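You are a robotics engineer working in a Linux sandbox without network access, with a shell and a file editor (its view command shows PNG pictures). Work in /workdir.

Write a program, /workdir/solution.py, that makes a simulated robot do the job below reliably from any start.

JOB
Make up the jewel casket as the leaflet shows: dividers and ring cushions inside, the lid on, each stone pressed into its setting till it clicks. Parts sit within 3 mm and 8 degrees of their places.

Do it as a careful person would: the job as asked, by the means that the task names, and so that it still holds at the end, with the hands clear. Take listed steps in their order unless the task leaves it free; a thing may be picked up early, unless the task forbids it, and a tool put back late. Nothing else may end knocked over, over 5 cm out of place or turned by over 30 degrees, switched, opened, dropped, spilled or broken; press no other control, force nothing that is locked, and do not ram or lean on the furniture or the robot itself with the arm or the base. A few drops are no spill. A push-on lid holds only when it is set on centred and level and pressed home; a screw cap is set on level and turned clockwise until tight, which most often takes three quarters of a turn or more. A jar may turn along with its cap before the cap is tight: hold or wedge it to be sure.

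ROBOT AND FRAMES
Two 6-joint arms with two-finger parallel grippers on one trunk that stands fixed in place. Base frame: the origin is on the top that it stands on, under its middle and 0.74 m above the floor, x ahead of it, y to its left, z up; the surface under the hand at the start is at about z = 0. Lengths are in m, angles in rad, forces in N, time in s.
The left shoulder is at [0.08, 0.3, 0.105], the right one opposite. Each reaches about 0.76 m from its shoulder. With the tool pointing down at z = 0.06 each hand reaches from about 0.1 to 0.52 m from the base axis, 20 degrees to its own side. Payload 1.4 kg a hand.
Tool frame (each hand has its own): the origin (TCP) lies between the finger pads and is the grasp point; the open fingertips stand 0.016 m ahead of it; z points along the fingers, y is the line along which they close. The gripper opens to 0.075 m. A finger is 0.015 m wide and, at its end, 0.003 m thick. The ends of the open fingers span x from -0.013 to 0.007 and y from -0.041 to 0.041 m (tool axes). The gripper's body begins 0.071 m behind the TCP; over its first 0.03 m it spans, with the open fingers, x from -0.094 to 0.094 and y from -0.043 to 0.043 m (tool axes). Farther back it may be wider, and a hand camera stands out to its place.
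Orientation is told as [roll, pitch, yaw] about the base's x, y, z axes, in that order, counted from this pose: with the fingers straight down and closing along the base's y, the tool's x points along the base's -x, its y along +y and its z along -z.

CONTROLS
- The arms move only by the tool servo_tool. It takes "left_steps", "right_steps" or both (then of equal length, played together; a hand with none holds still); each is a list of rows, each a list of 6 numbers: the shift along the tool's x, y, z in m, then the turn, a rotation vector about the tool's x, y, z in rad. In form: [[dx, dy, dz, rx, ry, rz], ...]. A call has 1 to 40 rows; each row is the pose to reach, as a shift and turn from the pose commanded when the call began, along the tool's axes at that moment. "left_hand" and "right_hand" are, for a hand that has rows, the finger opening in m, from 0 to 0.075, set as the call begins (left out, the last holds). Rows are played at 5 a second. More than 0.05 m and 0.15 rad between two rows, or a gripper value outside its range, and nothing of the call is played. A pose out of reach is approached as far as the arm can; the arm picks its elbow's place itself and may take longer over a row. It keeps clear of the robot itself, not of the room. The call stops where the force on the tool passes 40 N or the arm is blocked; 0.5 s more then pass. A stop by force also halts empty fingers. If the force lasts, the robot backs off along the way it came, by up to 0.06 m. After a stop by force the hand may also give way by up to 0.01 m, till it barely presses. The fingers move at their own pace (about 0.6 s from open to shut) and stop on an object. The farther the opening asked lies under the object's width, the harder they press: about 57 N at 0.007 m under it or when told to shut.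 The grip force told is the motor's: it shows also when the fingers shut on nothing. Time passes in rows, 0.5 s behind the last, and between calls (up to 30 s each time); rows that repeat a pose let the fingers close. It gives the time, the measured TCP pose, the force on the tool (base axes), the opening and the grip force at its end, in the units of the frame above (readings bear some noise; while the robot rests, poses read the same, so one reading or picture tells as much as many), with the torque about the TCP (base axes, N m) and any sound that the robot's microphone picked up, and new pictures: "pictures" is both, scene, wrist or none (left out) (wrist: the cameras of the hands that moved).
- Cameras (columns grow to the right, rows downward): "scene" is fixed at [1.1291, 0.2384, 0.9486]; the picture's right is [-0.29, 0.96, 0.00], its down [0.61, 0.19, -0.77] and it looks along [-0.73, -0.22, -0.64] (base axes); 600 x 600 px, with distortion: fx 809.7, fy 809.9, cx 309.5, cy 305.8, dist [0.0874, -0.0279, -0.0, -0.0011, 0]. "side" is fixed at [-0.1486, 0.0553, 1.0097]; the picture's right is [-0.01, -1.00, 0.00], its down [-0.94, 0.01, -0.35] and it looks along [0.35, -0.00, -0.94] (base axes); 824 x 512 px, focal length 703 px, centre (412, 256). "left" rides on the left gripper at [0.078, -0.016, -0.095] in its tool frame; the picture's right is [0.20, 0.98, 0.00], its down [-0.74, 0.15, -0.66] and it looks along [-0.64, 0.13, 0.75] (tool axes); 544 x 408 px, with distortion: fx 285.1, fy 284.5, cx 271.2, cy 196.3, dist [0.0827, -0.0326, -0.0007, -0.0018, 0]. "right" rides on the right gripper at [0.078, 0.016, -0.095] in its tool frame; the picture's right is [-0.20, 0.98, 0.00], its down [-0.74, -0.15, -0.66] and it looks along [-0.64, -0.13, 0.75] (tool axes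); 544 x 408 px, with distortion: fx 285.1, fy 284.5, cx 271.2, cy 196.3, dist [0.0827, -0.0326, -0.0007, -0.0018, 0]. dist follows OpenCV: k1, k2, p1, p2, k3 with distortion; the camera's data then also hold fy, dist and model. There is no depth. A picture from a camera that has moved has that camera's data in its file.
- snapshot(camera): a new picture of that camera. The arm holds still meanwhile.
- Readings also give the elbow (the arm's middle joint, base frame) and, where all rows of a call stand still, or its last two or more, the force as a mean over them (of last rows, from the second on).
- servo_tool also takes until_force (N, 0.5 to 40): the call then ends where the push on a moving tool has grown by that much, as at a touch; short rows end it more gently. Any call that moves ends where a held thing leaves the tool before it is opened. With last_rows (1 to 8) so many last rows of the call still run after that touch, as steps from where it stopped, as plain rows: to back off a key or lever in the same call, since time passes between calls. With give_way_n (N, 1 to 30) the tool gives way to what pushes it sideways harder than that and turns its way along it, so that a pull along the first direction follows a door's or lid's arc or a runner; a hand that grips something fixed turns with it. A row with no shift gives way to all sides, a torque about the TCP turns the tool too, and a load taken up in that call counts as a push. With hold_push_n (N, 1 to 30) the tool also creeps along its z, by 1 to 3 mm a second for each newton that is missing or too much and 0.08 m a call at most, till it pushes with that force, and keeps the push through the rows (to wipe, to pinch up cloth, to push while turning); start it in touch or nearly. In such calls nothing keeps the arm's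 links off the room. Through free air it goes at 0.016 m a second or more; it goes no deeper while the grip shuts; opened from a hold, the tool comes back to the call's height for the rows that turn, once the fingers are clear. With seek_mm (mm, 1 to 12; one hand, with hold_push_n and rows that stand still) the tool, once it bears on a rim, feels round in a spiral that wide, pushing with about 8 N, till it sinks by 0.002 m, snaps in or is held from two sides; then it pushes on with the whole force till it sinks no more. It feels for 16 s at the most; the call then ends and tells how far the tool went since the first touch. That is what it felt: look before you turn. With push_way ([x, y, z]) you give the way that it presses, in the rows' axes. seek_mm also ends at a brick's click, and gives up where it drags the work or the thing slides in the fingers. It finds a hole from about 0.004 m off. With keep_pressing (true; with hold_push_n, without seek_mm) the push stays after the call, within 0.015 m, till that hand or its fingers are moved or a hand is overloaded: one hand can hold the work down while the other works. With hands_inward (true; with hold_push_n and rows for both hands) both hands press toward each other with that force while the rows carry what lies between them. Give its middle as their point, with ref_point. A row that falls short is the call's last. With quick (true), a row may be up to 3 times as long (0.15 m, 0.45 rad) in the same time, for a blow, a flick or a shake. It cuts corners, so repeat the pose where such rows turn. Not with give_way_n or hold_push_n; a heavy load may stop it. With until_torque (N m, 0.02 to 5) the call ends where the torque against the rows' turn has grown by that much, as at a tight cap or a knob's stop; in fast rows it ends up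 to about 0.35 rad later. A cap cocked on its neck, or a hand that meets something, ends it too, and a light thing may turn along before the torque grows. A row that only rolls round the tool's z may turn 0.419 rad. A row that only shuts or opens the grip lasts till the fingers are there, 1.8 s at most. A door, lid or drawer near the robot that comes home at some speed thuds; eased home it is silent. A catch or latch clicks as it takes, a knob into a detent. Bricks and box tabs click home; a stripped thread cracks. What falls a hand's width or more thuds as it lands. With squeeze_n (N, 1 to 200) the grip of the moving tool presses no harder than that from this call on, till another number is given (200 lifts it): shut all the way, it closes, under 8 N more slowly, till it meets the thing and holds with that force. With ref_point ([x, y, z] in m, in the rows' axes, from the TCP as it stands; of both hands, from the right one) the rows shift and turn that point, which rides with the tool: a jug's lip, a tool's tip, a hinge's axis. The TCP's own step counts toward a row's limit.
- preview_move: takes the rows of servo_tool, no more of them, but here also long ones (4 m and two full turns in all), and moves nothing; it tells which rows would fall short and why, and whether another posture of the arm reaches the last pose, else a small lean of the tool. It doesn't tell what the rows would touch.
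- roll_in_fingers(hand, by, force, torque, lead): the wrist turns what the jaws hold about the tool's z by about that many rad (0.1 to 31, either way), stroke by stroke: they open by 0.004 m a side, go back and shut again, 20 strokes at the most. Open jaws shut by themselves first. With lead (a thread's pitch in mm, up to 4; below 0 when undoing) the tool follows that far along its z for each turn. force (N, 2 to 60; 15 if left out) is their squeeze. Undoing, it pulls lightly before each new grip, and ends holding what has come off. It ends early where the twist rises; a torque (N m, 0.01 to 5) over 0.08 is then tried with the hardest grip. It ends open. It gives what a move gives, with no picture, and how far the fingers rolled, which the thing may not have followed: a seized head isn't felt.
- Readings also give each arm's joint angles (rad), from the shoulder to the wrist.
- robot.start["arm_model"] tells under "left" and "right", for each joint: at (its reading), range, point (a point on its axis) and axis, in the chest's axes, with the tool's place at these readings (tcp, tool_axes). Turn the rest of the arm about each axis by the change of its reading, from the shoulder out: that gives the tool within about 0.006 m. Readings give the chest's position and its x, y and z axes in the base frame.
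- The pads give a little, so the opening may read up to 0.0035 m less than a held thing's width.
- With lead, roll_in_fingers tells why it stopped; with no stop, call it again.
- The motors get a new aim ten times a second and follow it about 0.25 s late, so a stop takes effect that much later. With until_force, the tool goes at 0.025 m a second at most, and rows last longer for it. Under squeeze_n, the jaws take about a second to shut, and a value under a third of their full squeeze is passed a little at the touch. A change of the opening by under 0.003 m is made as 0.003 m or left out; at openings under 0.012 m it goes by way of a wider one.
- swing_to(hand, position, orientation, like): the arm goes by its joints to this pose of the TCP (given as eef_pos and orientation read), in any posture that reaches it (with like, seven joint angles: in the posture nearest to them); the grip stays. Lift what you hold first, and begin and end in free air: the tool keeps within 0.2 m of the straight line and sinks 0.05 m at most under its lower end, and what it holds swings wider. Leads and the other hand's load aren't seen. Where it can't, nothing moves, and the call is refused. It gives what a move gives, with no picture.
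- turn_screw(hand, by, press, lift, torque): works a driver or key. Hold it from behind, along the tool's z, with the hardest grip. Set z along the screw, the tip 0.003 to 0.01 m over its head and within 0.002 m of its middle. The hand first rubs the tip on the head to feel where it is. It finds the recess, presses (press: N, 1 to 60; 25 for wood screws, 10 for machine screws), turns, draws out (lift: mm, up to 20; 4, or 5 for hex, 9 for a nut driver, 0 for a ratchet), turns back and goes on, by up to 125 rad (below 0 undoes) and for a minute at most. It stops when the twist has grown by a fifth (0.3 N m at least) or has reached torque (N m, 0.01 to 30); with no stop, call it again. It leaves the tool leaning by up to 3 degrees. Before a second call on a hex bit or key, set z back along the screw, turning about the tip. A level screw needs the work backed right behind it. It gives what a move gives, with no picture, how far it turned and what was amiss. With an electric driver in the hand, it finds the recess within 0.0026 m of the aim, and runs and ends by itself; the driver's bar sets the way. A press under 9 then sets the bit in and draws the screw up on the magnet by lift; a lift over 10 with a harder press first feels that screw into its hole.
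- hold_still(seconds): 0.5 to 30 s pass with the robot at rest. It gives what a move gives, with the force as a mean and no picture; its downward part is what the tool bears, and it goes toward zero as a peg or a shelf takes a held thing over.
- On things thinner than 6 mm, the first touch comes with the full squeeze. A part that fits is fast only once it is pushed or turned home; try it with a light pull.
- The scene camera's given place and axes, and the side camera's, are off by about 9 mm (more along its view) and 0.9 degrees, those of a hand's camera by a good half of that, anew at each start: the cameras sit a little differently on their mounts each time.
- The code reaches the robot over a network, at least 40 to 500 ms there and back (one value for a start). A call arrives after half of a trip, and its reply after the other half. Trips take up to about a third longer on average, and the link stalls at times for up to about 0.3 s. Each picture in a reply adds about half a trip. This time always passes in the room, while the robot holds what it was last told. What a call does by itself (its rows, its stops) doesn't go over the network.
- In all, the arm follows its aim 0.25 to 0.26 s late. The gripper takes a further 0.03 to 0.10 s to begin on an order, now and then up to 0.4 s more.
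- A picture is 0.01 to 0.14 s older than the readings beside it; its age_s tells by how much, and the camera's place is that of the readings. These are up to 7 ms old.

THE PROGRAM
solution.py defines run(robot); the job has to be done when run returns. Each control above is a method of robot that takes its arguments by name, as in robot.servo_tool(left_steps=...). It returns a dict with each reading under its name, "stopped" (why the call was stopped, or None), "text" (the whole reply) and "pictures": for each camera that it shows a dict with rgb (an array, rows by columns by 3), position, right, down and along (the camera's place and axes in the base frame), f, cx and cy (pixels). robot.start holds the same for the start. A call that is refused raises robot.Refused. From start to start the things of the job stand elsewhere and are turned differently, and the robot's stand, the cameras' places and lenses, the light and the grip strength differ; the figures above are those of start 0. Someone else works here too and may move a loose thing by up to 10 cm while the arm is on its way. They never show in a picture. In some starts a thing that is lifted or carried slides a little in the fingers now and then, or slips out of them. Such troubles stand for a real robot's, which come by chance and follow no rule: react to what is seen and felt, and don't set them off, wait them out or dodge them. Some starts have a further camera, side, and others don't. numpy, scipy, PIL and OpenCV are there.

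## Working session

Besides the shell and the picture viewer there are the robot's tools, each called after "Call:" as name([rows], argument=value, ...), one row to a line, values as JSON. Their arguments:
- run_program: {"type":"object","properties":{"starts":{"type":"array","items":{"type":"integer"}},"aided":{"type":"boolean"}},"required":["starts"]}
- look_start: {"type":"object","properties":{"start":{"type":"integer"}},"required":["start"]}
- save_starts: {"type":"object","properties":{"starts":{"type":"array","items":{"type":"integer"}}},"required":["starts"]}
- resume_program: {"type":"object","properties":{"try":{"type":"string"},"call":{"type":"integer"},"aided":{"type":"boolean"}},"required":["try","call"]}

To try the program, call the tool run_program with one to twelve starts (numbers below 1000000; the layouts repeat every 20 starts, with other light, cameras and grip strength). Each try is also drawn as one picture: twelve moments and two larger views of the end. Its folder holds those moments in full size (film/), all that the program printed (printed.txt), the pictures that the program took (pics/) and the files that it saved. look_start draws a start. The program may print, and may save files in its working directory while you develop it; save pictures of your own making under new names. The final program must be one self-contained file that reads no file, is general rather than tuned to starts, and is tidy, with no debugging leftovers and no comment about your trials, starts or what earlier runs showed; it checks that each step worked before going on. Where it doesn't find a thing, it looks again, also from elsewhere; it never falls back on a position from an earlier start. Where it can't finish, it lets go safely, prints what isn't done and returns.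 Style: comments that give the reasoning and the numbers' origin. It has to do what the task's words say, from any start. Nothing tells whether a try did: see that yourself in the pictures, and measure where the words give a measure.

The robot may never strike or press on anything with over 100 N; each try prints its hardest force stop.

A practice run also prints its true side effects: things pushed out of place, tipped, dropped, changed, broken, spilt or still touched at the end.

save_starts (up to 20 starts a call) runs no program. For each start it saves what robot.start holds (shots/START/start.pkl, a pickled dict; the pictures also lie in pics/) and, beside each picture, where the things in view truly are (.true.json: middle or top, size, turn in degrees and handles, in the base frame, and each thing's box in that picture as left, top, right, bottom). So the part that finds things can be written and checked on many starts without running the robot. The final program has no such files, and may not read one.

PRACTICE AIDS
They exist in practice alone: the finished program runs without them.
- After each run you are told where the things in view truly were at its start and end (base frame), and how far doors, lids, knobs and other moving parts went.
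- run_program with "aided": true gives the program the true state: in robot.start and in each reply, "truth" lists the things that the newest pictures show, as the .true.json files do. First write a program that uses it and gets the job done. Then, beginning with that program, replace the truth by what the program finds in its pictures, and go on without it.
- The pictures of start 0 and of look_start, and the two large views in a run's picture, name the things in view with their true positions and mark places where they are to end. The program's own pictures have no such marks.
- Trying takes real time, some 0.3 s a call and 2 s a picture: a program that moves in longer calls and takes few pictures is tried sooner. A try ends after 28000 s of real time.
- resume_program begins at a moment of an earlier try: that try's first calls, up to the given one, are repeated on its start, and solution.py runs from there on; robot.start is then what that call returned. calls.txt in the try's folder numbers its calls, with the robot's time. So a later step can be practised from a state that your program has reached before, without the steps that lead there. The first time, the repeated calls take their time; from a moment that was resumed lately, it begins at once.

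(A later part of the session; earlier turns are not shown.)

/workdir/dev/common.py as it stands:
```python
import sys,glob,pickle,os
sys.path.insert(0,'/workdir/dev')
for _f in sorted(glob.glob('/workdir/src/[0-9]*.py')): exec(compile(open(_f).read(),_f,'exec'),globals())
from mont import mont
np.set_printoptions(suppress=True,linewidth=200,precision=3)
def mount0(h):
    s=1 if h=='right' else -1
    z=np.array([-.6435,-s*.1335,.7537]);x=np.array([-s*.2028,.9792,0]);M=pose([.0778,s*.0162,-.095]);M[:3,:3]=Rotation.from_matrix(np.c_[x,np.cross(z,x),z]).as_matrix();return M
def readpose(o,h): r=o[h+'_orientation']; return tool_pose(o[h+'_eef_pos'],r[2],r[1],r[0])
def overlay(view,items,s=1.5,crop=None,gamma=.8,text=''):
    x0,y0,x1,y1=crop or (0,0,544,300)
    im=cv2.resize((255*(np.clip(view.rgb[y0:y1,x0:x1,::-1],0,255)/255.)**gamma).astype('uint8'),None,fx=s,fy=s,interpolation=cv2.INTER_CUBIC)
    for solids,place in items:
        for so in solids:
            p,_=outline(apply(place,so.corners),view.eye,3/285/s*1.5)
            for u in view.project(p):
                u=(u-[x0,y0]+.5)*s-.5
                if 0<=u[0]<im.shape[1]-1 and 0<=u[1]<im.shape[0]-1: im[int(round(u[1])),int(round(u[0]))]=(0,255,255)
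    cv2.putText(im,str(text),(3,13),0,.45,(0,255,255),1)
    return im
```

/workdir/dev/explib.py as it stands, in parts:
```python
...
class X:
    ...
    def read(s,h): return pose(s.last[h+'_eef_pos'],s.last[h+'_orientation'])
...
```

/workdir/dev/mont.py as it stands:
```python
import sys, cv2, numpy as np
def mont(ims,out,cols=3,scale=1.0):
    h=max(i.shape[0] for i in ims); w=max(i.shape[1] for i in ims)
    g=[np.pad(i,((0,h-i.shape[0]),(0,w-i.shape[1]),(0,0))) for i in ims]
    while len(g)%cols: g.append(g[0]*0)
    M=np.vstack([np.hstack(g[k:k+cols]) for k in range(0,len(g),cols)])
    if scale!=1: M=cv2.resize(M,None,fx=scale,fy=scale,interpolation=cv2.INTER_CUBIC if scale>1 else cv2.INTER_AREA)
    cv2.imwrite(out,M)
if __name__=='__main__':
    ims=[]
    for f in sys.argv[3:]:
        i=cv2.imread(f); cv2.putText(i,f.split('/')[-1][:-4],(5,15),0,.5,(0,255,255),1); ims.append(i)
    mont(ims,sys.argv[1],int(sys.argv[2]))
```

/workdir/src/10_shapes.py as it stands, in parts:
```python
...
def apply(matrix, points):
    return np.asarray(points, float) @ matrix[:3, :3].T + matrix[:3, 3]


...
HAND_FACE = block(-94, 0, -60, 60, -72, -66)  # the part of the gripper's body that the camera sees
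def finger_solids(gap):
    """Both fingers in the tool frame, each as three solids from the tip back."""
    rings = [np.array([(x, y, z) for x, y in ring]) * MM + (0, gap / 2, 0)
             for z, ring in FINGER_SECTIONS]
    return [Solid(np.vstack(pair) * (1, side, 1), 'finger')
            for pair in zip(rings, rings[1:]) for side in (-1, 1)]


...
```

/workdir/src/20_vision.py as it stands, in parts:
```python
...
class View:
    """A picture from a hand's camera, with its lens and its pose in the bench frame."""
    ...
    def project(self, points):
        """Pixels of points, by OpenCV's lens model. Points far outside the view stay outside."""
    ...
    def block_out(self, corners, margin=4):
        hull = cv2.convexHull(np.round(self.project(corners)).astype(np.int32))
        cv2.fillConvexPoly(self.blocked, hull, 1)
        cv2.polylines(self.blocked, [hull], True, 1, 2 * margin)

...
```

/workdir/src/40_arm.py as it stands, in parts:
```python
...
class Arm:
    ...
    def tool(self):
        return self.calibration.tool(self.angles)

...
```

```bash
cd /workdir; cat > dev/data.py <<'EOF'
# loads the collected views
exec(open('/workdir/dev/common.py').read())
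def load(run):
    L=pickle.load(open(f'/workdir/runs/{run}/log.pkl','rb')); V,T,o=pickle.load(open(f'/workdir/runs/{run}/views.pkl','rb')); out=[]
    for d in V:
        v=View(L[d['i']][2]['pictures'][d['side']],d['gain']); v.camera=d['camera']; v.tag=d['tag']; v.side=d['side']; v.tool=d['tool']; v.i=d['i']
        for c in [s.corners for s in finger_solids(d['gap'])]+[HAND_FACE]: v.block_out(apply(d['tool'],c))
        out.append(v)
    for t in T: t['c']=np.array(t['centre'])-o
    return out,T
EOF
cat > tmp/b.py <<'EOF'
exec(open('/workdir/dev/data.py').read())
V,T=load(sys.argv[1])
ims=[overlay(v,[],s=.8,crop=(0,0,544,408),text=f'{k} {v.tag} {v.side}') for k,v in enumerate(V) if v.tag in('boot','survey')]
mont(ims,'tmp/m.png',4)
print([(k,v.tag) for k,v in enumerate(V)])
for t in T: print(t['name'],(t['c']*1e3).round(),t['size'],t['yaw'],t['tilt'])
EOF
python3 tmp/b.py 009_start4
```

```text
[(0, 'boot'), (1, 'boot'), (2, 'survey'), (3, 'survey'), (4, 'survey'), (5, 'survey'), (6, 'survey'), (7, 'survey'), (8, 'survey'), (9, 'survey'), (10, 'survey'), (11, 'square lapis stone'), (12, 'square lapis stone'), (13, 'oval carnelian stone'), (14, 'oval carnelian stone'), (15, 'casket lid'), (16, 'casket lid'), (17, 'round turquoise stone'), (18, 'round turquoise stone'), (19, 'ring cushion'), (20, 'ring cushion')]
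long divider [-85. 200.  23.] [0.127, 0.003, 0.022] -90.0 0
short divider [ 10. 135.  23.] [0.083, 0.003, 0.022] 0.0 0
short divider [ 10. 190.  23.] [0.083, 0.003, 0.022] 0.0 0
ring cushion [ 80. 251.  22.] [0.04, 0.036, 0.02] 27.0 0
ring cushion [-139.  268.   18.] [0.04, 0.036, 0.02] -106.0 30
casket lid [  62. -175.   27.] [0.138, 0.094, 0.03] -90.0 0
round turquoise stone [-169. -205.    7.] [0.014, 0.014, 0.014] -80.0 0
round turquoise stone [-81. -27.  19.] [0.014, 0.014, 0.014] 53.0 0
round turquoise stone [ -49. -134.   19.] [0.014, 0.014, 0.014] -113.0 0
round turquoise stone [ -56. -326.    7.] [0.014, 0.014, 0.014] 69.0 0
oval carnelian stone [-115.   51.   19.] [0.022, 0.014, 0.014] 51.0 0
oval carnelian stone [  81. -329.    7.] [0.022, 0.014, 0.014] -69.0 90
square lapis stone [ -14. -326.    7.] [0.014, 0.014, 0.014] 124.0 0
square lapis stone [  33. -339.    7.] [0.014, 0.014, 0.014] 5.0 180
round amethyst stone [ 130. -317.    7.] [0.016, 0.016, 0.014] -147.0 0
casket body [ 0. -0. 29.] [0.136, 0.092, 0.034] -90.0 0
casket leaflet [239.  13. 133.] [0.42, 0.193, 0.265] -89.0 0
```

View /workdir/tmp/m.png

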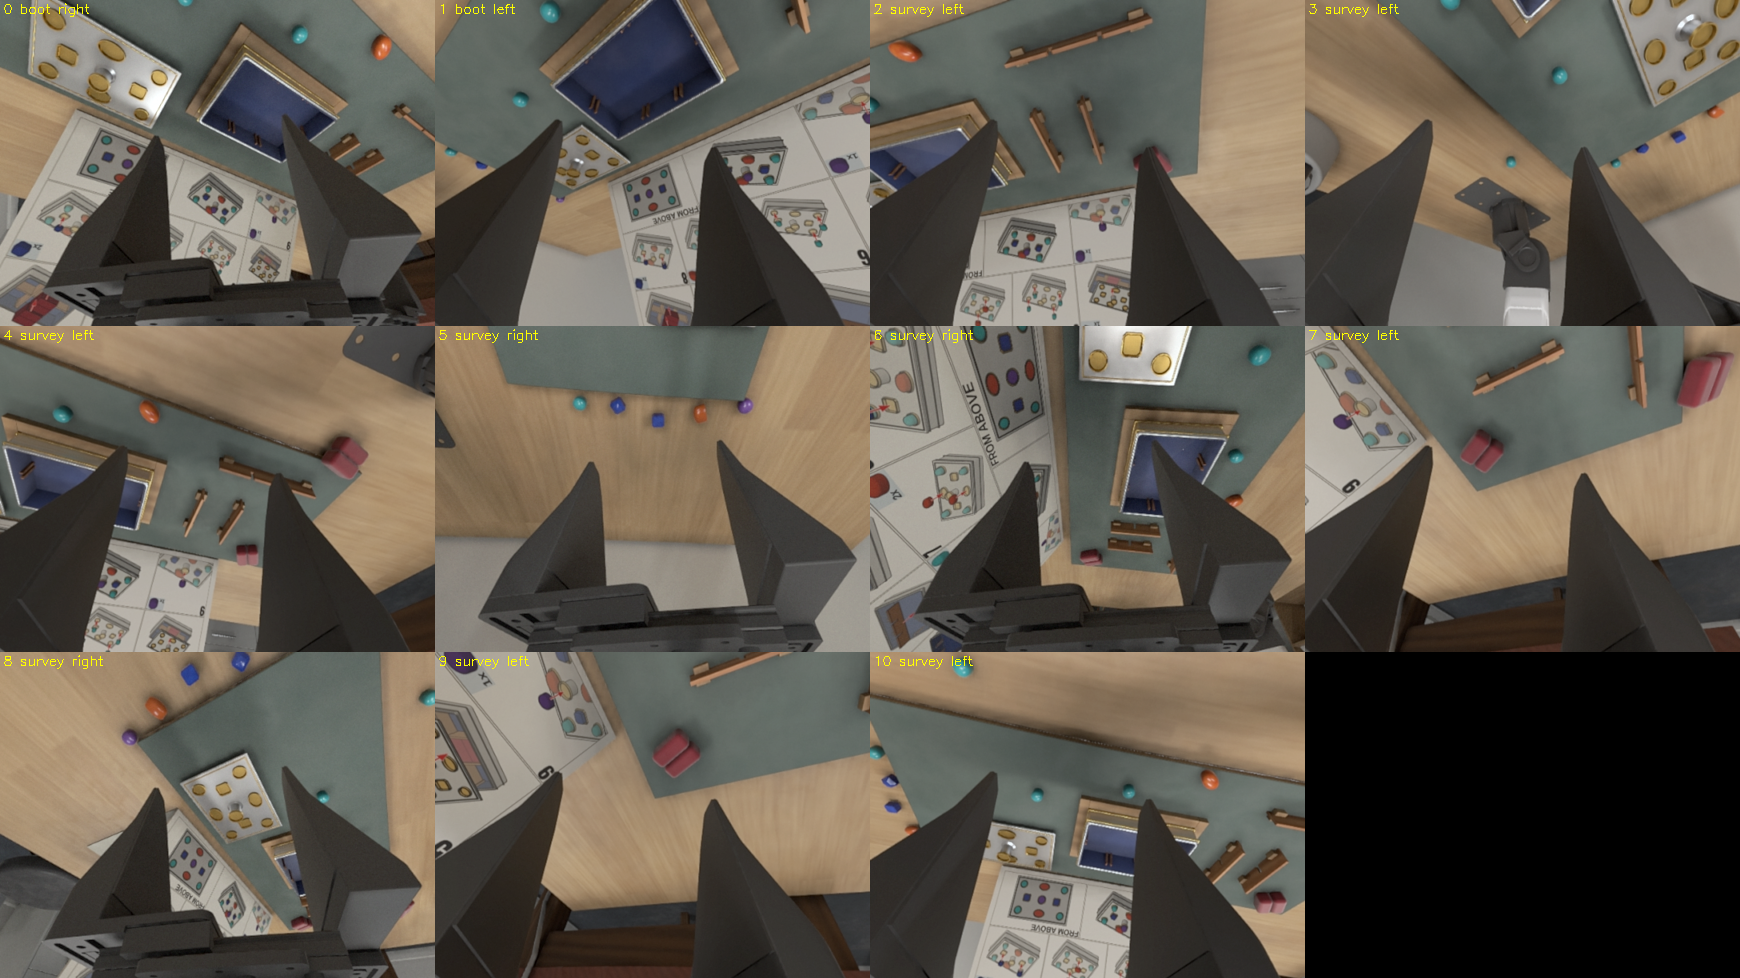

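Call:
run_program(starts=[2,5,6,7,15,19], aided=true)

```text
start 2: the program ran to its end; ended at 151 s after 74 calls; force stops 0; side effects: none; picture: runs/010_start2/film.png
truly, at the start (base frame, m): long divider middle [0.23, 0.202, 0.023], turned -90.0 degrees; short divider middle [0.325, 0.137, 0.023], turned 0.0 degrees; short divider middle [0.325, 0.192, 0.023], turned 0.0 degrees; ring cushion middle [0.45, 0.314, 0.018], turned 87.0 degrees; ring cushion middle [0.266, 0.325, 0.018], turned 162.0 degrees; casket lid middle [0.377, -0.173, 0.027], turned -90.0 degrees; round turquoise stone middle [0.193, -0.241, 0.019], turned -16.0 degrees; round turquoise stone middle [0.146, -0.176, 0.007], turned -80.0 degrees; round turquoise stone middle [0.342, 0.094, 0.019], turned 124.0 degrees; round turquoise stone middle [0.388, -0.069, 0.019], turned -176.0 degrees; oval carnelian stone middle [0.22, -0.049, 0.019], turned 149.0 degrees; oval carnelian stone middle [0.25, -0.335, 0.007], turned 60.0 degrees; square lapis stone middle [0.308, -0.147, 0.019], turned 89.0 degrees; square lapis stone middle [0.405, -0.283, 0.019], turned -161.0 degrees; round amethyst stone middle [0.49, -0.281, 0.007], turned 177.0 degrees; casket body middle [0.315, 0.002, 0.029], turned -90.0 degrees
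truly, at the end (base frame, m): long divider middle [0.23, 0.202, 0.023], turned -90.0 degrees; short divider middle [0.325, 0.137, 0.023], turned 0.0 degrees; short divider middle [0.325, 0.192, 0.023], turned 0.0 degrees; ring cushion middle [0.45, 0.314, 0.018], turned 87.0 degrees; ring cushion middle [0.266, 0.325, 0.018], turned 162.0 degrees; casket lid middle [0.377, -0.173, 0.027], turned -90.0 degrees; round turquoise stone middle [0.193, -0.241, 0.019], turned -16.0 degrees; round turquoise stone middle [0.146, -0.176, 0.007], turned -80.0 degrees; round turquoise stone middle [0.342, 0.094, 0.019], turned 124.0 degrees; round turquoise stone middle [0.388, -0.069, 0.019], turned -176.0 degrees; oval carnelian stone middle [0.22, -0.049, 0.019], turned 149.0 degrees; oval carnelian stone middle [0.25, -0.335, 0.007], turned 60.0 degrees; square lapis stone middle [0.308, -0.147, 0.019], turned 89.0 degrees; square lapis stone middle [0.405, -0.283, 0.019], turned -161.0 degrees; round amethyst stone middle [0.49, -0.281, 0.007], turned 177.0 degrees; casket body middle [0.315, 0.002, 0.029], turned -90.0 degrees
right gain [0.92 0.91 0.86] 3
left gain [0.72 0.74 0.7 ] 7
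survey right [ -73.12 -199.12  158.48] n 160 share 0.99 [ 1.    2.15  0.1  -0.43 -0.33  0.19]
survey right [-77.3   74.94 155.2 ] n 171 share 0.97 [ 0.08  1.02  1.75 -0.31  0.25 -0.11]
survey left [ 12.28 298.17 159.64] n 63 share 0.89 [ 4.82  4.55 -0.32  0.49  0.55 -0.21]
survey left [ 88.75 110.53 160.35] n 172 share 0.93 [ 0.58  0.2   1.26  0.44 -0.09 -0.03]
survey left [-159.28  -85.43  156.17] n 179 share 0.90 [-1.42  0.9   1.63 -0.33 -0.11  0.04]
survey right [  13.76 -303.67  163.05] n 72 share 1.00 [-0.97 -0.49 -0.97 -0.18 -0.07  0.11]
survey right [   6.89 -206.83  161.9 ] n 152 share 0.99 [-0.56 -0.29  0.4  -0.01 -0.    0.03]
survey left [ 17.07 297.08 159.38] n 95 share 0.90 [-1.63 -0.1  -0.11 -0.15 -0.18 -0.07]
survey left [-73.07 199.19 158.62] n 100 share 0.97 [-1.06  0.33  0.4   0.08  0.01 -0.2 ]
calls 75 pics 25 cpu 8

start 5: the program ran to its end; ended at 166 s after 93 calls; force stops 0; side effects: none; picture: runs/010_start5/film.png
truly, at the start (base frame, m): long divider middle [0.18, 0.102, 0.023], turned -90.0 degrees; short divider middle [0.275, 0.037, 0.023], turned 0.0 degrees; short divider middle [0.275, 0.092, 0.023], turned 0.0 degrees; ring cushion middle [0.384, 0.226, 0.018], turned -50.0 degrees; ring cushion middle [0.222, 0.201, 0.022], turned -115.0 degrees; casket lid middle [0.384, -0.433, 0.023], turned 16.0 degrees; round turquoise stone middle [0.144, 0.02, 0.019], turned -163.0 degrees; round turquoise stone middle [0.126, -0.355, 0.007], turned 74.0 degrees; round turquoise stone middle [0.258, -0.323, 0.019], turned 68.0 degrees; round turquoise stone middle [0.187, -0.422, 0.007], turned -169.0 degrees; oval carnelian stone middle [0.126, -0.133, 0.007], turned 105.0 degrees; oval carnelian stone middle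 [0.245, -0.39, 0.019], turned -122.0 degrees; square lapis stone middle [0.338, -0.073, 0.019], turned -174.0 degrees; square lapis stone middle [0.213, -0.378, 0.019], turned -83.0 degrees; round amethyst stone middle [0.156, -0.424, 0.007], turned -47.0 degrees; casket leaflet middle [0.523, -0.064, 0.133], turned -90.0 degrees
truly, at the end (base frame, m): long divider middle [0.18, 0.102, 0.023], turned -90.0 degrees; short divider middle [0.275, 0.037, 0.023], turned 0.0 degrees; short divider middle [0.275, 0.092, 0.023], turned 0.0 degrees; ring cushion middle [0.384, 0.226, 0.018], turned -50.0 degrees; ring cushion middle [0.222, 0.201, 0.022], turned -115.0 degrees; casket lid middle [0.384, -0.433, 0.023], turned 16.0 degrees; round turquoise stone middle [0.144, 0.02, 0.019], turned -163.0 degrees; round turquoise stone middle [0.126, -0.355, 0.007], turned 74.0 degrees; round turquoise stone middle [0.258, -0.323, 0.019], turned 68.0 degrees; round turquoise stone middle [0.187, -0.422, 0.007], turned -169.0 degrees; oval carnelian stone middle [0.126, -0.133, 0.007], turned 105.0 degrees; oval carnelian stone middle [0.245, -0.39, 0.019], turned -122.0 degrees; square lapis stone middle [0.338, -0.073, 0.019], turned -174.0 degrees; square lapis stone middle [0.213, -0.378, 0.019], turned -83.0 degrees; round amethyst stone middle [0.156, -0.424, 0.007], turned -47.0 degrees; casket body middle [0.265, -0.098, 0.029], turned -90.0 degrees
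right gain [0.89 0.9  0.87] 5
left gain [0.91 0.95 0.94] 9
survey left [-66.37 199.95 157.18] n 157 share 0.93 [-1.5   3.11  3.36 -0.45 -0.18 -0.1 ]
survey right [ -82.02 -291.6   159.63] n 91 share 0.91 [-1.23  0.53  0.58 -0.27 -0.63 -0.11]
survey right [  17.53 -203.6   159.72] n 145 share 0.97 [ 0.43 -0.05  0.69 -0.13  0.01  0.01]
survey right [-76.93 175.35 158.44] n 88 share 0.90 [-0.45  0.81  0.19  0.   -0.05 -0.08]
survey right [  20.35 -302.38  158.82] n 50 share 0.68 [-1.41  0.35 -0.27 -0.15 -0.12  0.07]
survey right [  86.24 -105.88  157.61] n 204 share 0.94 [ 0.57 -0.42  1.1  -0.14  0.04  0.03]
survey left [ 22.94 396.52 157.52] n 77 share 0.84 [-0.9   0.29 -1.34  0.28 -0.43 -0.21]
survey left [-152.5   204.31  154.21] n 141 share 0.96 [-1.02  0.67 -0.59 -0.19 -0.28  0.01]
survey left [ 20.8  197.3  159.31] n 132 share 0.95 [-0.32  0.22  1.32 -0.1   0.08  0.12]
calls 94 pics 30 cpu 8

start 6: the program ran to its end; ended at 188 s after 97 calls; force stops 0; side effects: none; picture: runs/010_start6/film.png
truly, at the start (base frame, m): long divider middle [0.23, 0.202, 0.023], turned -90.0 degrees; short divider middle [0.325, 0.137, 0.023], turned 0.0 degrees; short divider middle [0.325, 0.192, 0.023], turned 0.0 degrees; ring cushion middle [0.287, 0.299, 0.022], turned 76.0 degrees; ring cushion middle [0.377, 0.3, 0.022], turned -102.0 degrees; casket lid middle [0.377, -0.173, 0.027], turned -90.0 degrees; round turquoise stone middle [0.149, 0.218, 0.007], turned 20.0 degrees; round turquoise stone middle [0.163, -0.253, 0.007], turned -24.0 degrees; round turquoise stone middle [0.39, 0.046, 0.019], turned 7.0 degrees; round turquoise stone middle [0.393, -0.323, 0.007], turned 61.0 degrees; oval carnelian stone middle [0.178, -0.091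, 0.007], turned -61.0 degrees; oval carnelian stone middle [0.343, -0.331, 0.007], turned 52.0 degrees; square lapis stone middle [0.28, -0.123, 0.019], turned -90.0 degrees; square lapis stone middle [0.412, -0.272, 0.019], turned -129.0 degrees; round amethyst stone middle [0.326, -0.294, 0.019], turned -108.0 degrees; casket leaflet middle [0.555, 0.042, 0.133], turned -91.0 degrees
truly, at the end (base frame, m): long divider middle [0.23, 0.202, 0.023], turned -90.0 degrees; short divider middle [0.325, 0.137, 0.023], turned 0.0 degrees; short divider middle [0.325, 0.192, 0.023], turned 0.0 degrees; ring cushion middle [0.287, 0.299, 0.022], turned 76.0 degrees; ring cushion middle [0.377, 0.3, 0.022], turned -102.0 degrees; casket lid middle [0.377, -0.173, 0.027], turned -90.0 degrees; round turquoise stone middle [0.149, 0.218, 0.007], turned 20.0 degrees; round turquoise stone middle [0.163, -0.253, 0.007], turned -24.0 degrees; round turquoise stone middle [0.39, 0.046, 0.019], turned 7.0 degrees; round turquoise stone middle [0.393, -0.323, 0.007], turned 61.0 degrees; oval carnelian stone middle [0.178, -0.091, 0.007], turned -61.0 degrees; oval carnelian stone middle [0.343, -0.331, 0.007], turned 52.0 degrees; square lapis stone middle [0.28, -0.123, 0.019], turned -90.0 degrees; square lapis stone middle [0.412, -0.272, 0.019], turned -129.0 degrees; round amethyst stone middle [0.326, -0.294, 0.019], turned -108.0 degrees; casket body middle [0.315, 0.002, 0.029], turned -90.0 degrees
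right gain [0.96 1.06 1.14] 3
left gain [0.91 0.91 0.89] 7
survey left [-79.83 194.62 156.24] n 148 share 0.86 [  6.01 -10.98   3.42   0.71  -0.31  -0.17]
survey left [-74.93 -79.9  157.03] n 124 share 0.95 [0.12 1.57 0.54 0.1  0.41 0.09]
survey left [  1.52 295.94 159.5 ] n 54 share 0.74 [-2.64  1.32 -0.16 -0.05 -0.33 -0.02]
survey right [  18.41 -296.25  160.31] n 48 share 0.66 [ 2.66  1.71 -0.34 -0.18  0.27  0.12]
survey right [  77.   -106.35  157.93] n 213 share 0.97 [-5.61 -2.19  2.64 -0.15 -0.79 -0.15]
survey right [-94.76  67.66 155.58] n 208 share 0.94 [ 1.04  0.06  0.13  0.17  0.14 -0.15]
survey right [ -54.96 -200.68  159.55] n 88 share 0.95 [-1.96  1.33  0.21 -0.13 -0.14  0.01]
survey left [  8.02 202.02 157.71] n 145 share 0.90 [-0.88  0.88  0.77  0.03 -0.1  -0.05]
survey left [-157.85   -6.5   157.55] n 209 share 0.98 [-0.57  0.92  0.58 -0.3   0.25  0.08]
calls 98 pics 31 cpu 9

start 7: the program ran to its end; ended at 35 s after 11 calls; force stops 1, the hardest at 44 N; side effects: none; picture: runs/010_start7/film.png
truly, at the start (base frame, m): long divider middle [0.23, 0.002, 0.023], turned -90.0 degrees; short divider middle [0.325, -0.063, 0.023], turned 0.0 degrees; short divider middle [0.325, -0.008, 0.023], turned 0.0 degrees; ring cushion middle [0.176, 0.091, 0.018], turned 71.0 degrees; ring cushion middle [0.415, 0.139, 0.014], turned 151.0 degrees; casket lid middle [0.331, -0.373, 0.027], turned -135.0 degrees; round turquoise stone middle [0.197, -0.424, 0.019], turned -22.0 degrees; round turquoise stone middle [0.218, -0.202, 0.019], turned -174.0 degrees; round turquoise stone middle [0.373, -0.48, 0.019], turned -130.0 degrees; round turquoise stone middle [0.365, -0.544, 0.007], turned -2.0 degrees; oval carnelian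 stone middle [0.165, -0.197, 0.007], turned -100.0 degrees; oval carnelian stone middle [0.437, -0.533, 0.007], turned 90.0 degrees; square lapis stone middle [0.265, -0.526, 0.007], turned 50.0 degrees; round amethyst stone middle [0.336, -0.48, 0.019], turned -113.0 degrees; nail brush middle [0.462, 0.5, 0.177], turned -90.0 degrees; soldering board middle [0.565, 0.59, 0.167], turned -88.0 degrees
truly, at the end (base frame, m): long divider middle [0.23, 0.002, 0.023], turned -90.0 degrees; short divider middle [0.325, -0.063, 0.023], turned 0.0 degrees; short divider middle [0.325, -0.008, 0.023], turned 0.0 degrees; ring cushion middle [0.176, 0.091, 0.018], turned 71.0 degrees; ring cushion middle [0.415, 0.139, 0.014], turned 151.0 degrees; casket lid middle [0.331, -0.373, 0.027], turned -135.0 degrees; round turquoise stone middle [0.197, -0.424, 0.019], turned -22.0 degrees; round turquoise stone middle [0.218, -0.202, 0.019], turned -174.0 degrees; round turquoise stone middle [0.373, -0.48, 0.019], turned -130.0 degrees; round turquoise stone middle [0.365, -0.544, 0.007], turned -2.0 degrees; oval carnelian stone middle [0.165, -0.197, 0.007], turned -100.0 degrees; oval carnelian stone middle [0.437, -0.533, 0.007], turned 90.0 degrees; square lapis stone middle [0.265, -0.526, 0.007], turned 50.0 degrees; round amethyst stone middle [0.336, -0.48, 0.019], turned -113.0 degrees; nail brush middle [0.462, 0.5, 0.177], turned -90.0 degrees; casket body middle [0.315, -0.198, 0.029], turned -90.0 degrees
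right gain [0.9  0.94 0.96] 6
left gain [0.9  0.92 0.93] 9
Traceback (most recent call last):
  File "solution.py", line 1043, in run
    try: experiment(LOG)
         ~~~~~~~~~~^^^^^
  File "solution.py", line 1012, in experiment
    B.use(a); a.swing(q); v=a.picture(); a.calibrate_mount(v); t0=a.tool; F=B._track(a,v); keep(a,v,'survey')
    ~~~~~^^^
  File "solution.py", line 964, in use
    self.park(other)
    ~~~~~~~~~^^^^^^^
  File "solution.py", line 959, in park
    arm.swing(arm.lean_to_reach(place))
    ~~~~~~~~~^^^^^^^^^^^^^^^^^^^^^^^^^^
  File "solution.py", line 825, in swing
    raise Trouble(f'the {self.side} arm was stopped: {self.reply["stopped"]}')
<run_path>.Trouble: the left arm was stopped: stopped in row 3 (left hand): the force on the tool passed its limit at 44 N (the readings are from after the stop); the commanded pose is now the measured one

calls 12 pics 7 cpu 6

start 15: the program ran to its end; ended at 214 s after 102 calls; force stops 0; side effects: none; picture: runs/010_start15/film.png
truly, at the start (base frame, m): long divider middle [0.23, 0.202, 0.023], turned -90.0 degrees; short divider middle [0.325, 0.137, 0.023], turned 0.0 degrees; short divider middle [0.325, 0.192, 0.023], turned 0.0 degrees; ring cushion middle [0.264, 0.33, 0.016], turned 12.0 degrees; ring cushion middle [0.41, 0.321, 0.018], turned -171.0 degrees; casket lid middle [0.377, -0.173, 0.027], turned -90.0 degrees; round turquoise stone middle [0.175, -0.102, 0.007], turned 17.0 degrees; round turquoise stone middle [0.164, -0.23, 0.007], turned -30.0 degrees; round turquoise stone middle [0.208, -0.284, 0.019], turned 27.0 degrees; round turquoise stone middle [0.405, -0.306, 0.019], turned -134.0 degrees; oval carnelian stone middle [0.15, -0.085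, 0.007], turned 120.0 degrees; oval carnelian stone middle [0.358, -0.34, 0.007], turned -28.0 degrees; square lapis stone middle [0.314, -0.298, 0.019], turned -5.0 degrees; square lapis stone middle [0.208, -0.333, 0.007], turned 51.0 degrees; round amethyst stone middle [0.261, -0.175, 0.019], turned -87.0 degrees; casket body middle [0.315, 0.002, 0.029], turned -90.0 degrees
truly, at the end (base frame, m): long divider middle [0.23, 0.202, 0.023], turned -90.0 degrees; short divider middle [0.325, 0.137, 0.023], turned 0.0 degrees; short divider middle [0.325, 0.192, 0.023], turned 0.0 degrees; ring cushion middle [0.264, 0.33, 0.016], turned 12.0 degrees; ring cushion middle [0.41, 0.321, 0.018], turned -171.0 degrees; casket lid middle [0.377, -0.173, 0.027], turned -90.0 degrees; round turquoise stone middle [0.175, -0.102, 0.007], turned 17.0 degrees; round turquoise stone middle [0.164, -0.23, 0.007], turned -30.0 degrees; round turquoise stone middle [0.208, -0.284, 0.019], turned 27.0 degrees; round turquoise stone middle [0.405, -0.306, 0.019], turned -134.0 degrees; oval carnelian stone middle [0.15, -0.085, 0.007], turned 120.0 degrees; oval carnelian stone middle [0.358, -0.34, 0.007], turned -28.0 degrees; square lapis stone middle [0.314, -0.298, 0.019], turned -5.0 degrees; square lapis stone middle [0.208, -0.333, 0.007], turned 51.0 degrees; round amethyst stone middle [0.261, -0.175, 0.019], turned -87.0 degrees; nail brush middle [0.462, 0.7, 0.177], turned -90.0 degrees
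right gain [1.04 1.04 1.04] 3
left gain [0.9  0.91 0.92] 7
survey right [ -68.29 -196.24  160.76] n 154 share 0.92 [-1.14  0.83  0.98 -0.39 -0.38  0.01]
survey right [-82.01  72.14 154.27] n 128 share 0.96 [-1.14  0.9   1.67 -0.37  0.02 -0.29]
survey right [  22.06 -296.11  160.72] n 66 share 0.89 [-1.19  0.23 -0.62 -0.25 -0.15  0.06]
survey left [ 17.3  299.03 159.34] n 61 share 0.86 [ 1.68  0.65 -0.49  0.5   0.35 -0.26]
survey left [-75.14  11.07 161.61] n 270 share 1.00 [ 0.02 -0.51  0.7   0.    0.18  0.02]
survey left [ 74.66 206.13 155.48] n 79 share 0.89 [-1.49  0.25  0.65 -0.1  -0.02 -0.1 ]
survey left [-88.7  -61.43 153.2 ] n 187 share 0.95 [-0.05 -0.19  0.04  0.   -0.01  0.09]
survey left [-168.18  206.61  158.5 ] n 83 share 0.87 [-0.39 -0.76  0.87  0.08 -0.02  0.09]
survey right [  21.16 -200.67  163.35] n 143 share 0.95 [-0.55 -0.17  0.41 -0.   -0.02  0.05]
calls 103 pics 33 cpu 9

start 19: the program ran to its end; ended at 163 s after 97 calls; force stops 0; side effects: none; picture: runs/010_start19/film.png
truly, at the start (base frame, m): long divider middle [0.18, 0.252, 0.023], turned -90.0 degrees; short divider middle [0.275, 0.187, 0.023], turned 0.0 degrees; short divider middle [0.275, 0.242, 0.023], turned 0.0 degrees; ring cushion middle [0.277, 0.389, 0.01], turned 102.0 degrees; ring cushion middle [0.384, 0.335, 0.022], turned 110.0 degrees; casket lid middle [0.327, -0.123, 0.027], turned -90.0 degrees; round turquoise stone middle [0.154, -0.024, 0.019], turned 75.0 degrees; round turquoise stone middle [0.127, -0.076, 0.007], turned 89.0 degrees; round turquoise stone middle [0.252, -0.275, 0.007], turned 29.0 degrees; round turquoise stone middle [0.27, -0.227, 0.019], turned 26.0 degrees; oval carnelian stone middle [0.105, 0.177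, 0.007], turned -177.0 degrees; oval carnelian stone middle [0.225, 0.158, 0.019], turned -4.0 degrees; square lapis stone middle [0.259, -0.105, 0.019], turned -177.0 degrees; square lapis stone middle [0.343, -0.282, 0.007], turned 175.0 degrees; round amethyst stone middle [0.309, -0.273, 0.007], turned -13.0 degrees; casket body middle [0.265, 0.052, 0.029], turned -90.0 degrees
truly, at the end (base frame, m): long divider middle [0.18, 0.252, 0.023], turned -90.0 degrees; short divider middle [0.275, 0.187, 0.023], turned 0.0 degrees; short divider middle [0.275, 0.242, 0.023], turned 0.0 degrees; ring cushion middle [0.277, 0.389, 0.01], turned 102.0 degrees; ring cushion middle [0.384, 0.335, 0.022], turned 110.0 degrees; casket lid middle [0.327, -0.123, 0.027], turned -90.0 degrees; round turquoise stone middle [0.154, -0.024, 0.019], turned 75.0 degrees; round turquoise stone middle [0.127, -0.076, 0.007], turned 89.0 degrees; round turquoise stone middle [0.252, -0.275, 0.007], turned 29.0 degrees; round turquoise stone middle [0.27, -0.227, 0.019], turned 26.0 degrees; oval carnelian stone middle [0.105, 0.177, 0.007], turned -177.0 degrees; oval carnelian stone middle [0.225, 0.158, 0.019], turned -4.0 degrees; square lapis stone middle [0.259, -0.105, 0.019], turned -177.0 degrees; square lapis stone middle [0.343, -0.282, 0.007], turned 175.0 degrees; round amethyst stone middle [0.309, -0.273, 0.007], turned -13.0 degrees; casket body middle [0.265, 0.052, 0.029], turned -90.0 degrees
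right gain [0.98 1.03 1.04] 3
left gain [0.73 0.79 0.82] 7
survey right [ -74.09 -193.59  157.02] n 172 share 0.98 [-2.38  6.67  2.11 -0.08 -0.09  0.12]
survey left [-71.06 196.46 157.85] n 141 share 0.97 [ 1.68 -3.57  2.92  0.41 -0.32 -0.17]
survey left [-160.59  100.32  155.66] n 188 share 0.93 [ 0.06  1.35  0.38 -0.49 -0.06 -0.03]
survey left [ 95.14 201.19 160.66] n 61 share 0.86 [-0.2   0.55 -0.31 -0.06 -0.12 -0.03]
survey left [-157.31 -172.17  157.55] n 44 share 0.98 [-0.84 -1.04  0.44  0.14 -0.07  0.11]
survey left [  7.58 -75.86 155.91] n 193 share 0.97 [-0.17 -0.28 -0.18 -0.08 -0.06 -0.03]
survey right [  82.31 -304.22  160.53] n 57 share 1.00 [-1.13 -1.2  -0.13 -0.15 -0.28  0.17]
survey left [ 14.42 296.5  158.64] n 65 share 0.90 [ 0.15  1.02 -0.09 -0.06 -0.02 -0.2 ]
survey left [ 16.79 197.26 159.4 ] n 79 share 0.86 [-0.11 -0.34 -0.22  0.08  0.01 -0.04]
calls 98 pics 31 cpu 8
```

```bash
cd /workdir; cat > tmp/c.py <<'EOF'
exec(open('/workdir/dev/data.py').read())
ims=[]
for run in sys.argv[2:]:
  V,T=load(run)
  for k,v in enumerate(V):
    if sys.argv[1] not in v.tag: continue
    t=min([t for t in T if t['name']==v.tag],key=lambda t:np.linalg.norm(t['c'][:2]-v.tool[:2,3]))
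    u=v.project(t['c']).round().astype(int); d=np.linalg.norm(t['c']-v.eye); r=int(max(t['size'])*285/d*1.1)+4
    im=cv2.copyMakeBorder(v.rgb,200,200,200,200,cv2.BORDER_CONSTANT)[u[1]+200-r:u[1]+200+r,u[0]+200-r:u[0]+200+r,::-1]
    im=cv2.resize((255*(np.clip(im,0,255)/255)**.75).astype('uint8'),(200,200),interpolation=cv2.INTER_CUBIC); cv2.putText(im,f"{run[4:]} {k} T{t['tilt']} d{d*1e3:.0f} r{r}",(3,13),0,.45,(0,255,255),1); ims.append(im)
mont(ims,'tmp/m.png',8)
EOF
python3 tmp/c.py stone 009_start0 009_start4 009_start10 009_start12
```

```text
(no output)
```

View /workdir/tmp/m.png

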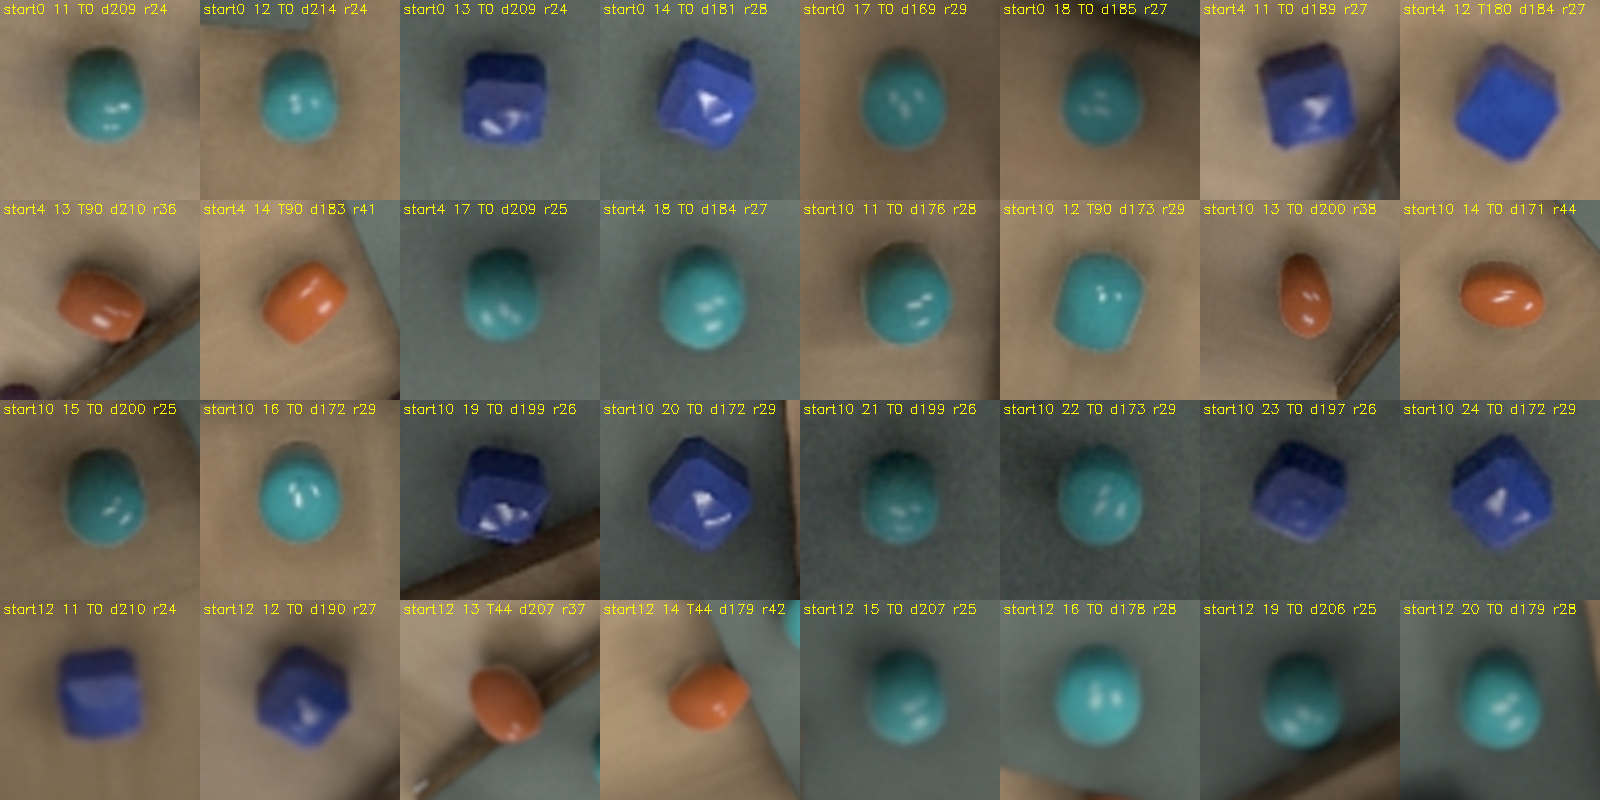

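```bash
cd /workdir; cat runs/010_start7/calls.txt | cut -c1-200; ls runs/010_start7 runs/010_start7/film; python3 - <<'EOF'
import pickle,numpy as np
L=pickle.load(open('runs/010_start7/log.pkl','rb'))
for i,(n,k,o,t) in enumerate(L):
    print(i,n,[ (s,len(k[s])) for s in k if 'steps' in s],o['left_eef_pos'],o['left_orientation'],o['left_joint angles'],o['left_ft_force'],o['right_eef_pos'])
print(L[-1][1])
EOF
```

```text
1 4.9 s servo_tool
2 6.0 s servo_tool
3 7.1 s servo_tool
4 9.9 s servo_tool
5 11.1 s servo_tool
6 14.2 s servo_tool
7 19.3 s servo_tool
8 20.5 s servo_tool
9 25.8 s servo_tool
10 28.5 s servo_tool
11 35.1 s servo_tool
runs/010_start7:
calls.txt
film
film.png
log.pkl
pics
printed.txt
solution.py

runs/010_start7/film:
00_0s.png
01_6s.png
02_6s.png
03_11s.png
04_11s.png
05_19s.png
06_19s.png
07_26s.png
08_26s.png
09_35s.png
10_35s.png
11_35s.png
0 start [] [0.3978, 0.2971, 0.1276] [-0.002, 0.021, -0.002] [0.007, 0.454, 0.0, 1.258, 1.45, 1.569, 0.005] [-0.1, 0.0, 0.0] [0.1588, -0.5372, 0.1241]
1 servo_tool [('right_steps', 20)] [0.3978, 0.2971, 0.1276] [-0.002, 0.021, -0.002] [0.007, 0.454, 0.0, 1.258, 1.45, 1.569, 0.005] [-0.1, -0.5, 1.1] [0.2977, -0.1011, 0.169]
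2 servo_tool [('right_steps', 1)] [0.3979, 0.297, 0.1276] [-0.002, 0.021, -0.002] [0.007, 0.454, 0.0, 1.258, 1.45, 1.569, 0.005] [-0.4, -0.6, -0.7] [0.2811, -0.0779, 0.1724]
3 servo_tool [('right_steps', 1)] [0.3978, 0.2969, 0.1276] [-0.002, 0.021, -0.002] [0.007, 0.454, 0.0, 1.258, 1.45, 1.569, 0.005] [0.6, 1.5, -0.4] [0.2811, -0.0779, 0.1724]
4 servo_tool [('right_steps', 8)] [0.3979, 0.297, 0.1276] [-0.002, 0.021, -0.002] [0.007, 0.454, 0.0, 1.258, 1.45, 1.569, 0.005] [0.4, -0.2, -1.1] [0.3222, -0.2272, 0.1722]
5 servo_tool [('right_steps', 1)] [0.3979, 0.297, 0.1276] [-0.002, 0.021, -0.002] [0.007, 0.454, 0.0, 1.258, 1.45, 1.569, 0.005] [0.2, 0.9, -0.7] [0.3222, -0.2271, 0.1723]
6 servo_tool [('right_steps', 9)] [0.3979, 0.2968, 0.1276] [-0.002, 0.021, -0.002] [0.007, 0.454, 0.0, 1.258, 1.45, 1.569, 0.005] [0.0, 0.3, 0.6] [0.1852, -0.3858, 0.1489]
7 servo_tool [('left_steps', 20)] [0.2695, -0.1511, 0.1663] [-0.002, -0.464, -1.129] [1.136, 0.74, 0.0, 0.66, 1.278, 1.573, 0.005] [2.2, -4.3, 1.5] [0.1845, -0.3855, 0.1491]
8 servo_tool [('left_steps', 1)] [0.2695, -0.1511, 0.166] [-0.002, -0.464, -1.131] [1.136, 0.742, 0.0, 0.66, 1.278, 1.571, 0.005] [0.0, 0.3, -0.9] [0.1845, -0.3854, 0.149]
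9 servo_tool [('left_steps', 20)] [0.35, 0.3163, 0.1741] [-0.004, -0.159, 0.059] [-0.059, 0.11, 0.0, 1.497, 1.375, 1.567, 0.0] [1.4, -0.3, 1.5] [0.1845, -0.3853, 0.149]
10 servo_tool [('left_steps', 9)] [0.2948, 0.3541, 0.1853] [-0.506, -0.264, 0.628] [-0.569, -0.241, 0.0, 1.866, 1.222, 1.08, 0.066] [19.9, -17.3, 14.7] [0.1844, -0.3854, 0.149]
11 servo_tool [('left_steps', 5)] [0.292, 0.3492, 0.1918] [-0.564, -0.204, 0.707] [-0.597, -0.241, 0.0, 1.859, 1.253, 1.033, 0.124] [1.0, 0.0, 0.8] [0.1844, -0.3855, 0.1489]
{'left_steps': [[0.009621350626440206, 0.0209569305900575, -0.0016447332369958073, -0.10131563574631325, 0.039272337596322926, -0.027451068813987133], [0.020425581056464914, 0.04105600465899299, -0.005561713132657103, -0.20100895914991, 0.08380053875592221, -0.05101641730579916], [0.032128603116183374, 0.06005405165536337, -0.011722286294008066, -0.2987730291571308, 0.1334080557887686, -0.0705753838184649], [0.0444230280294744, 0.07774698009129055, -0.020059489561129656, -0.3943083453500371, 0.18790123013834853, -0.08599938064739195], [0.05698637632970999, 0.09397361469930848, -0.030469136475373193, -0.48732267898852183, 0.2470677916760024, -0.09715207271147877]]}
```

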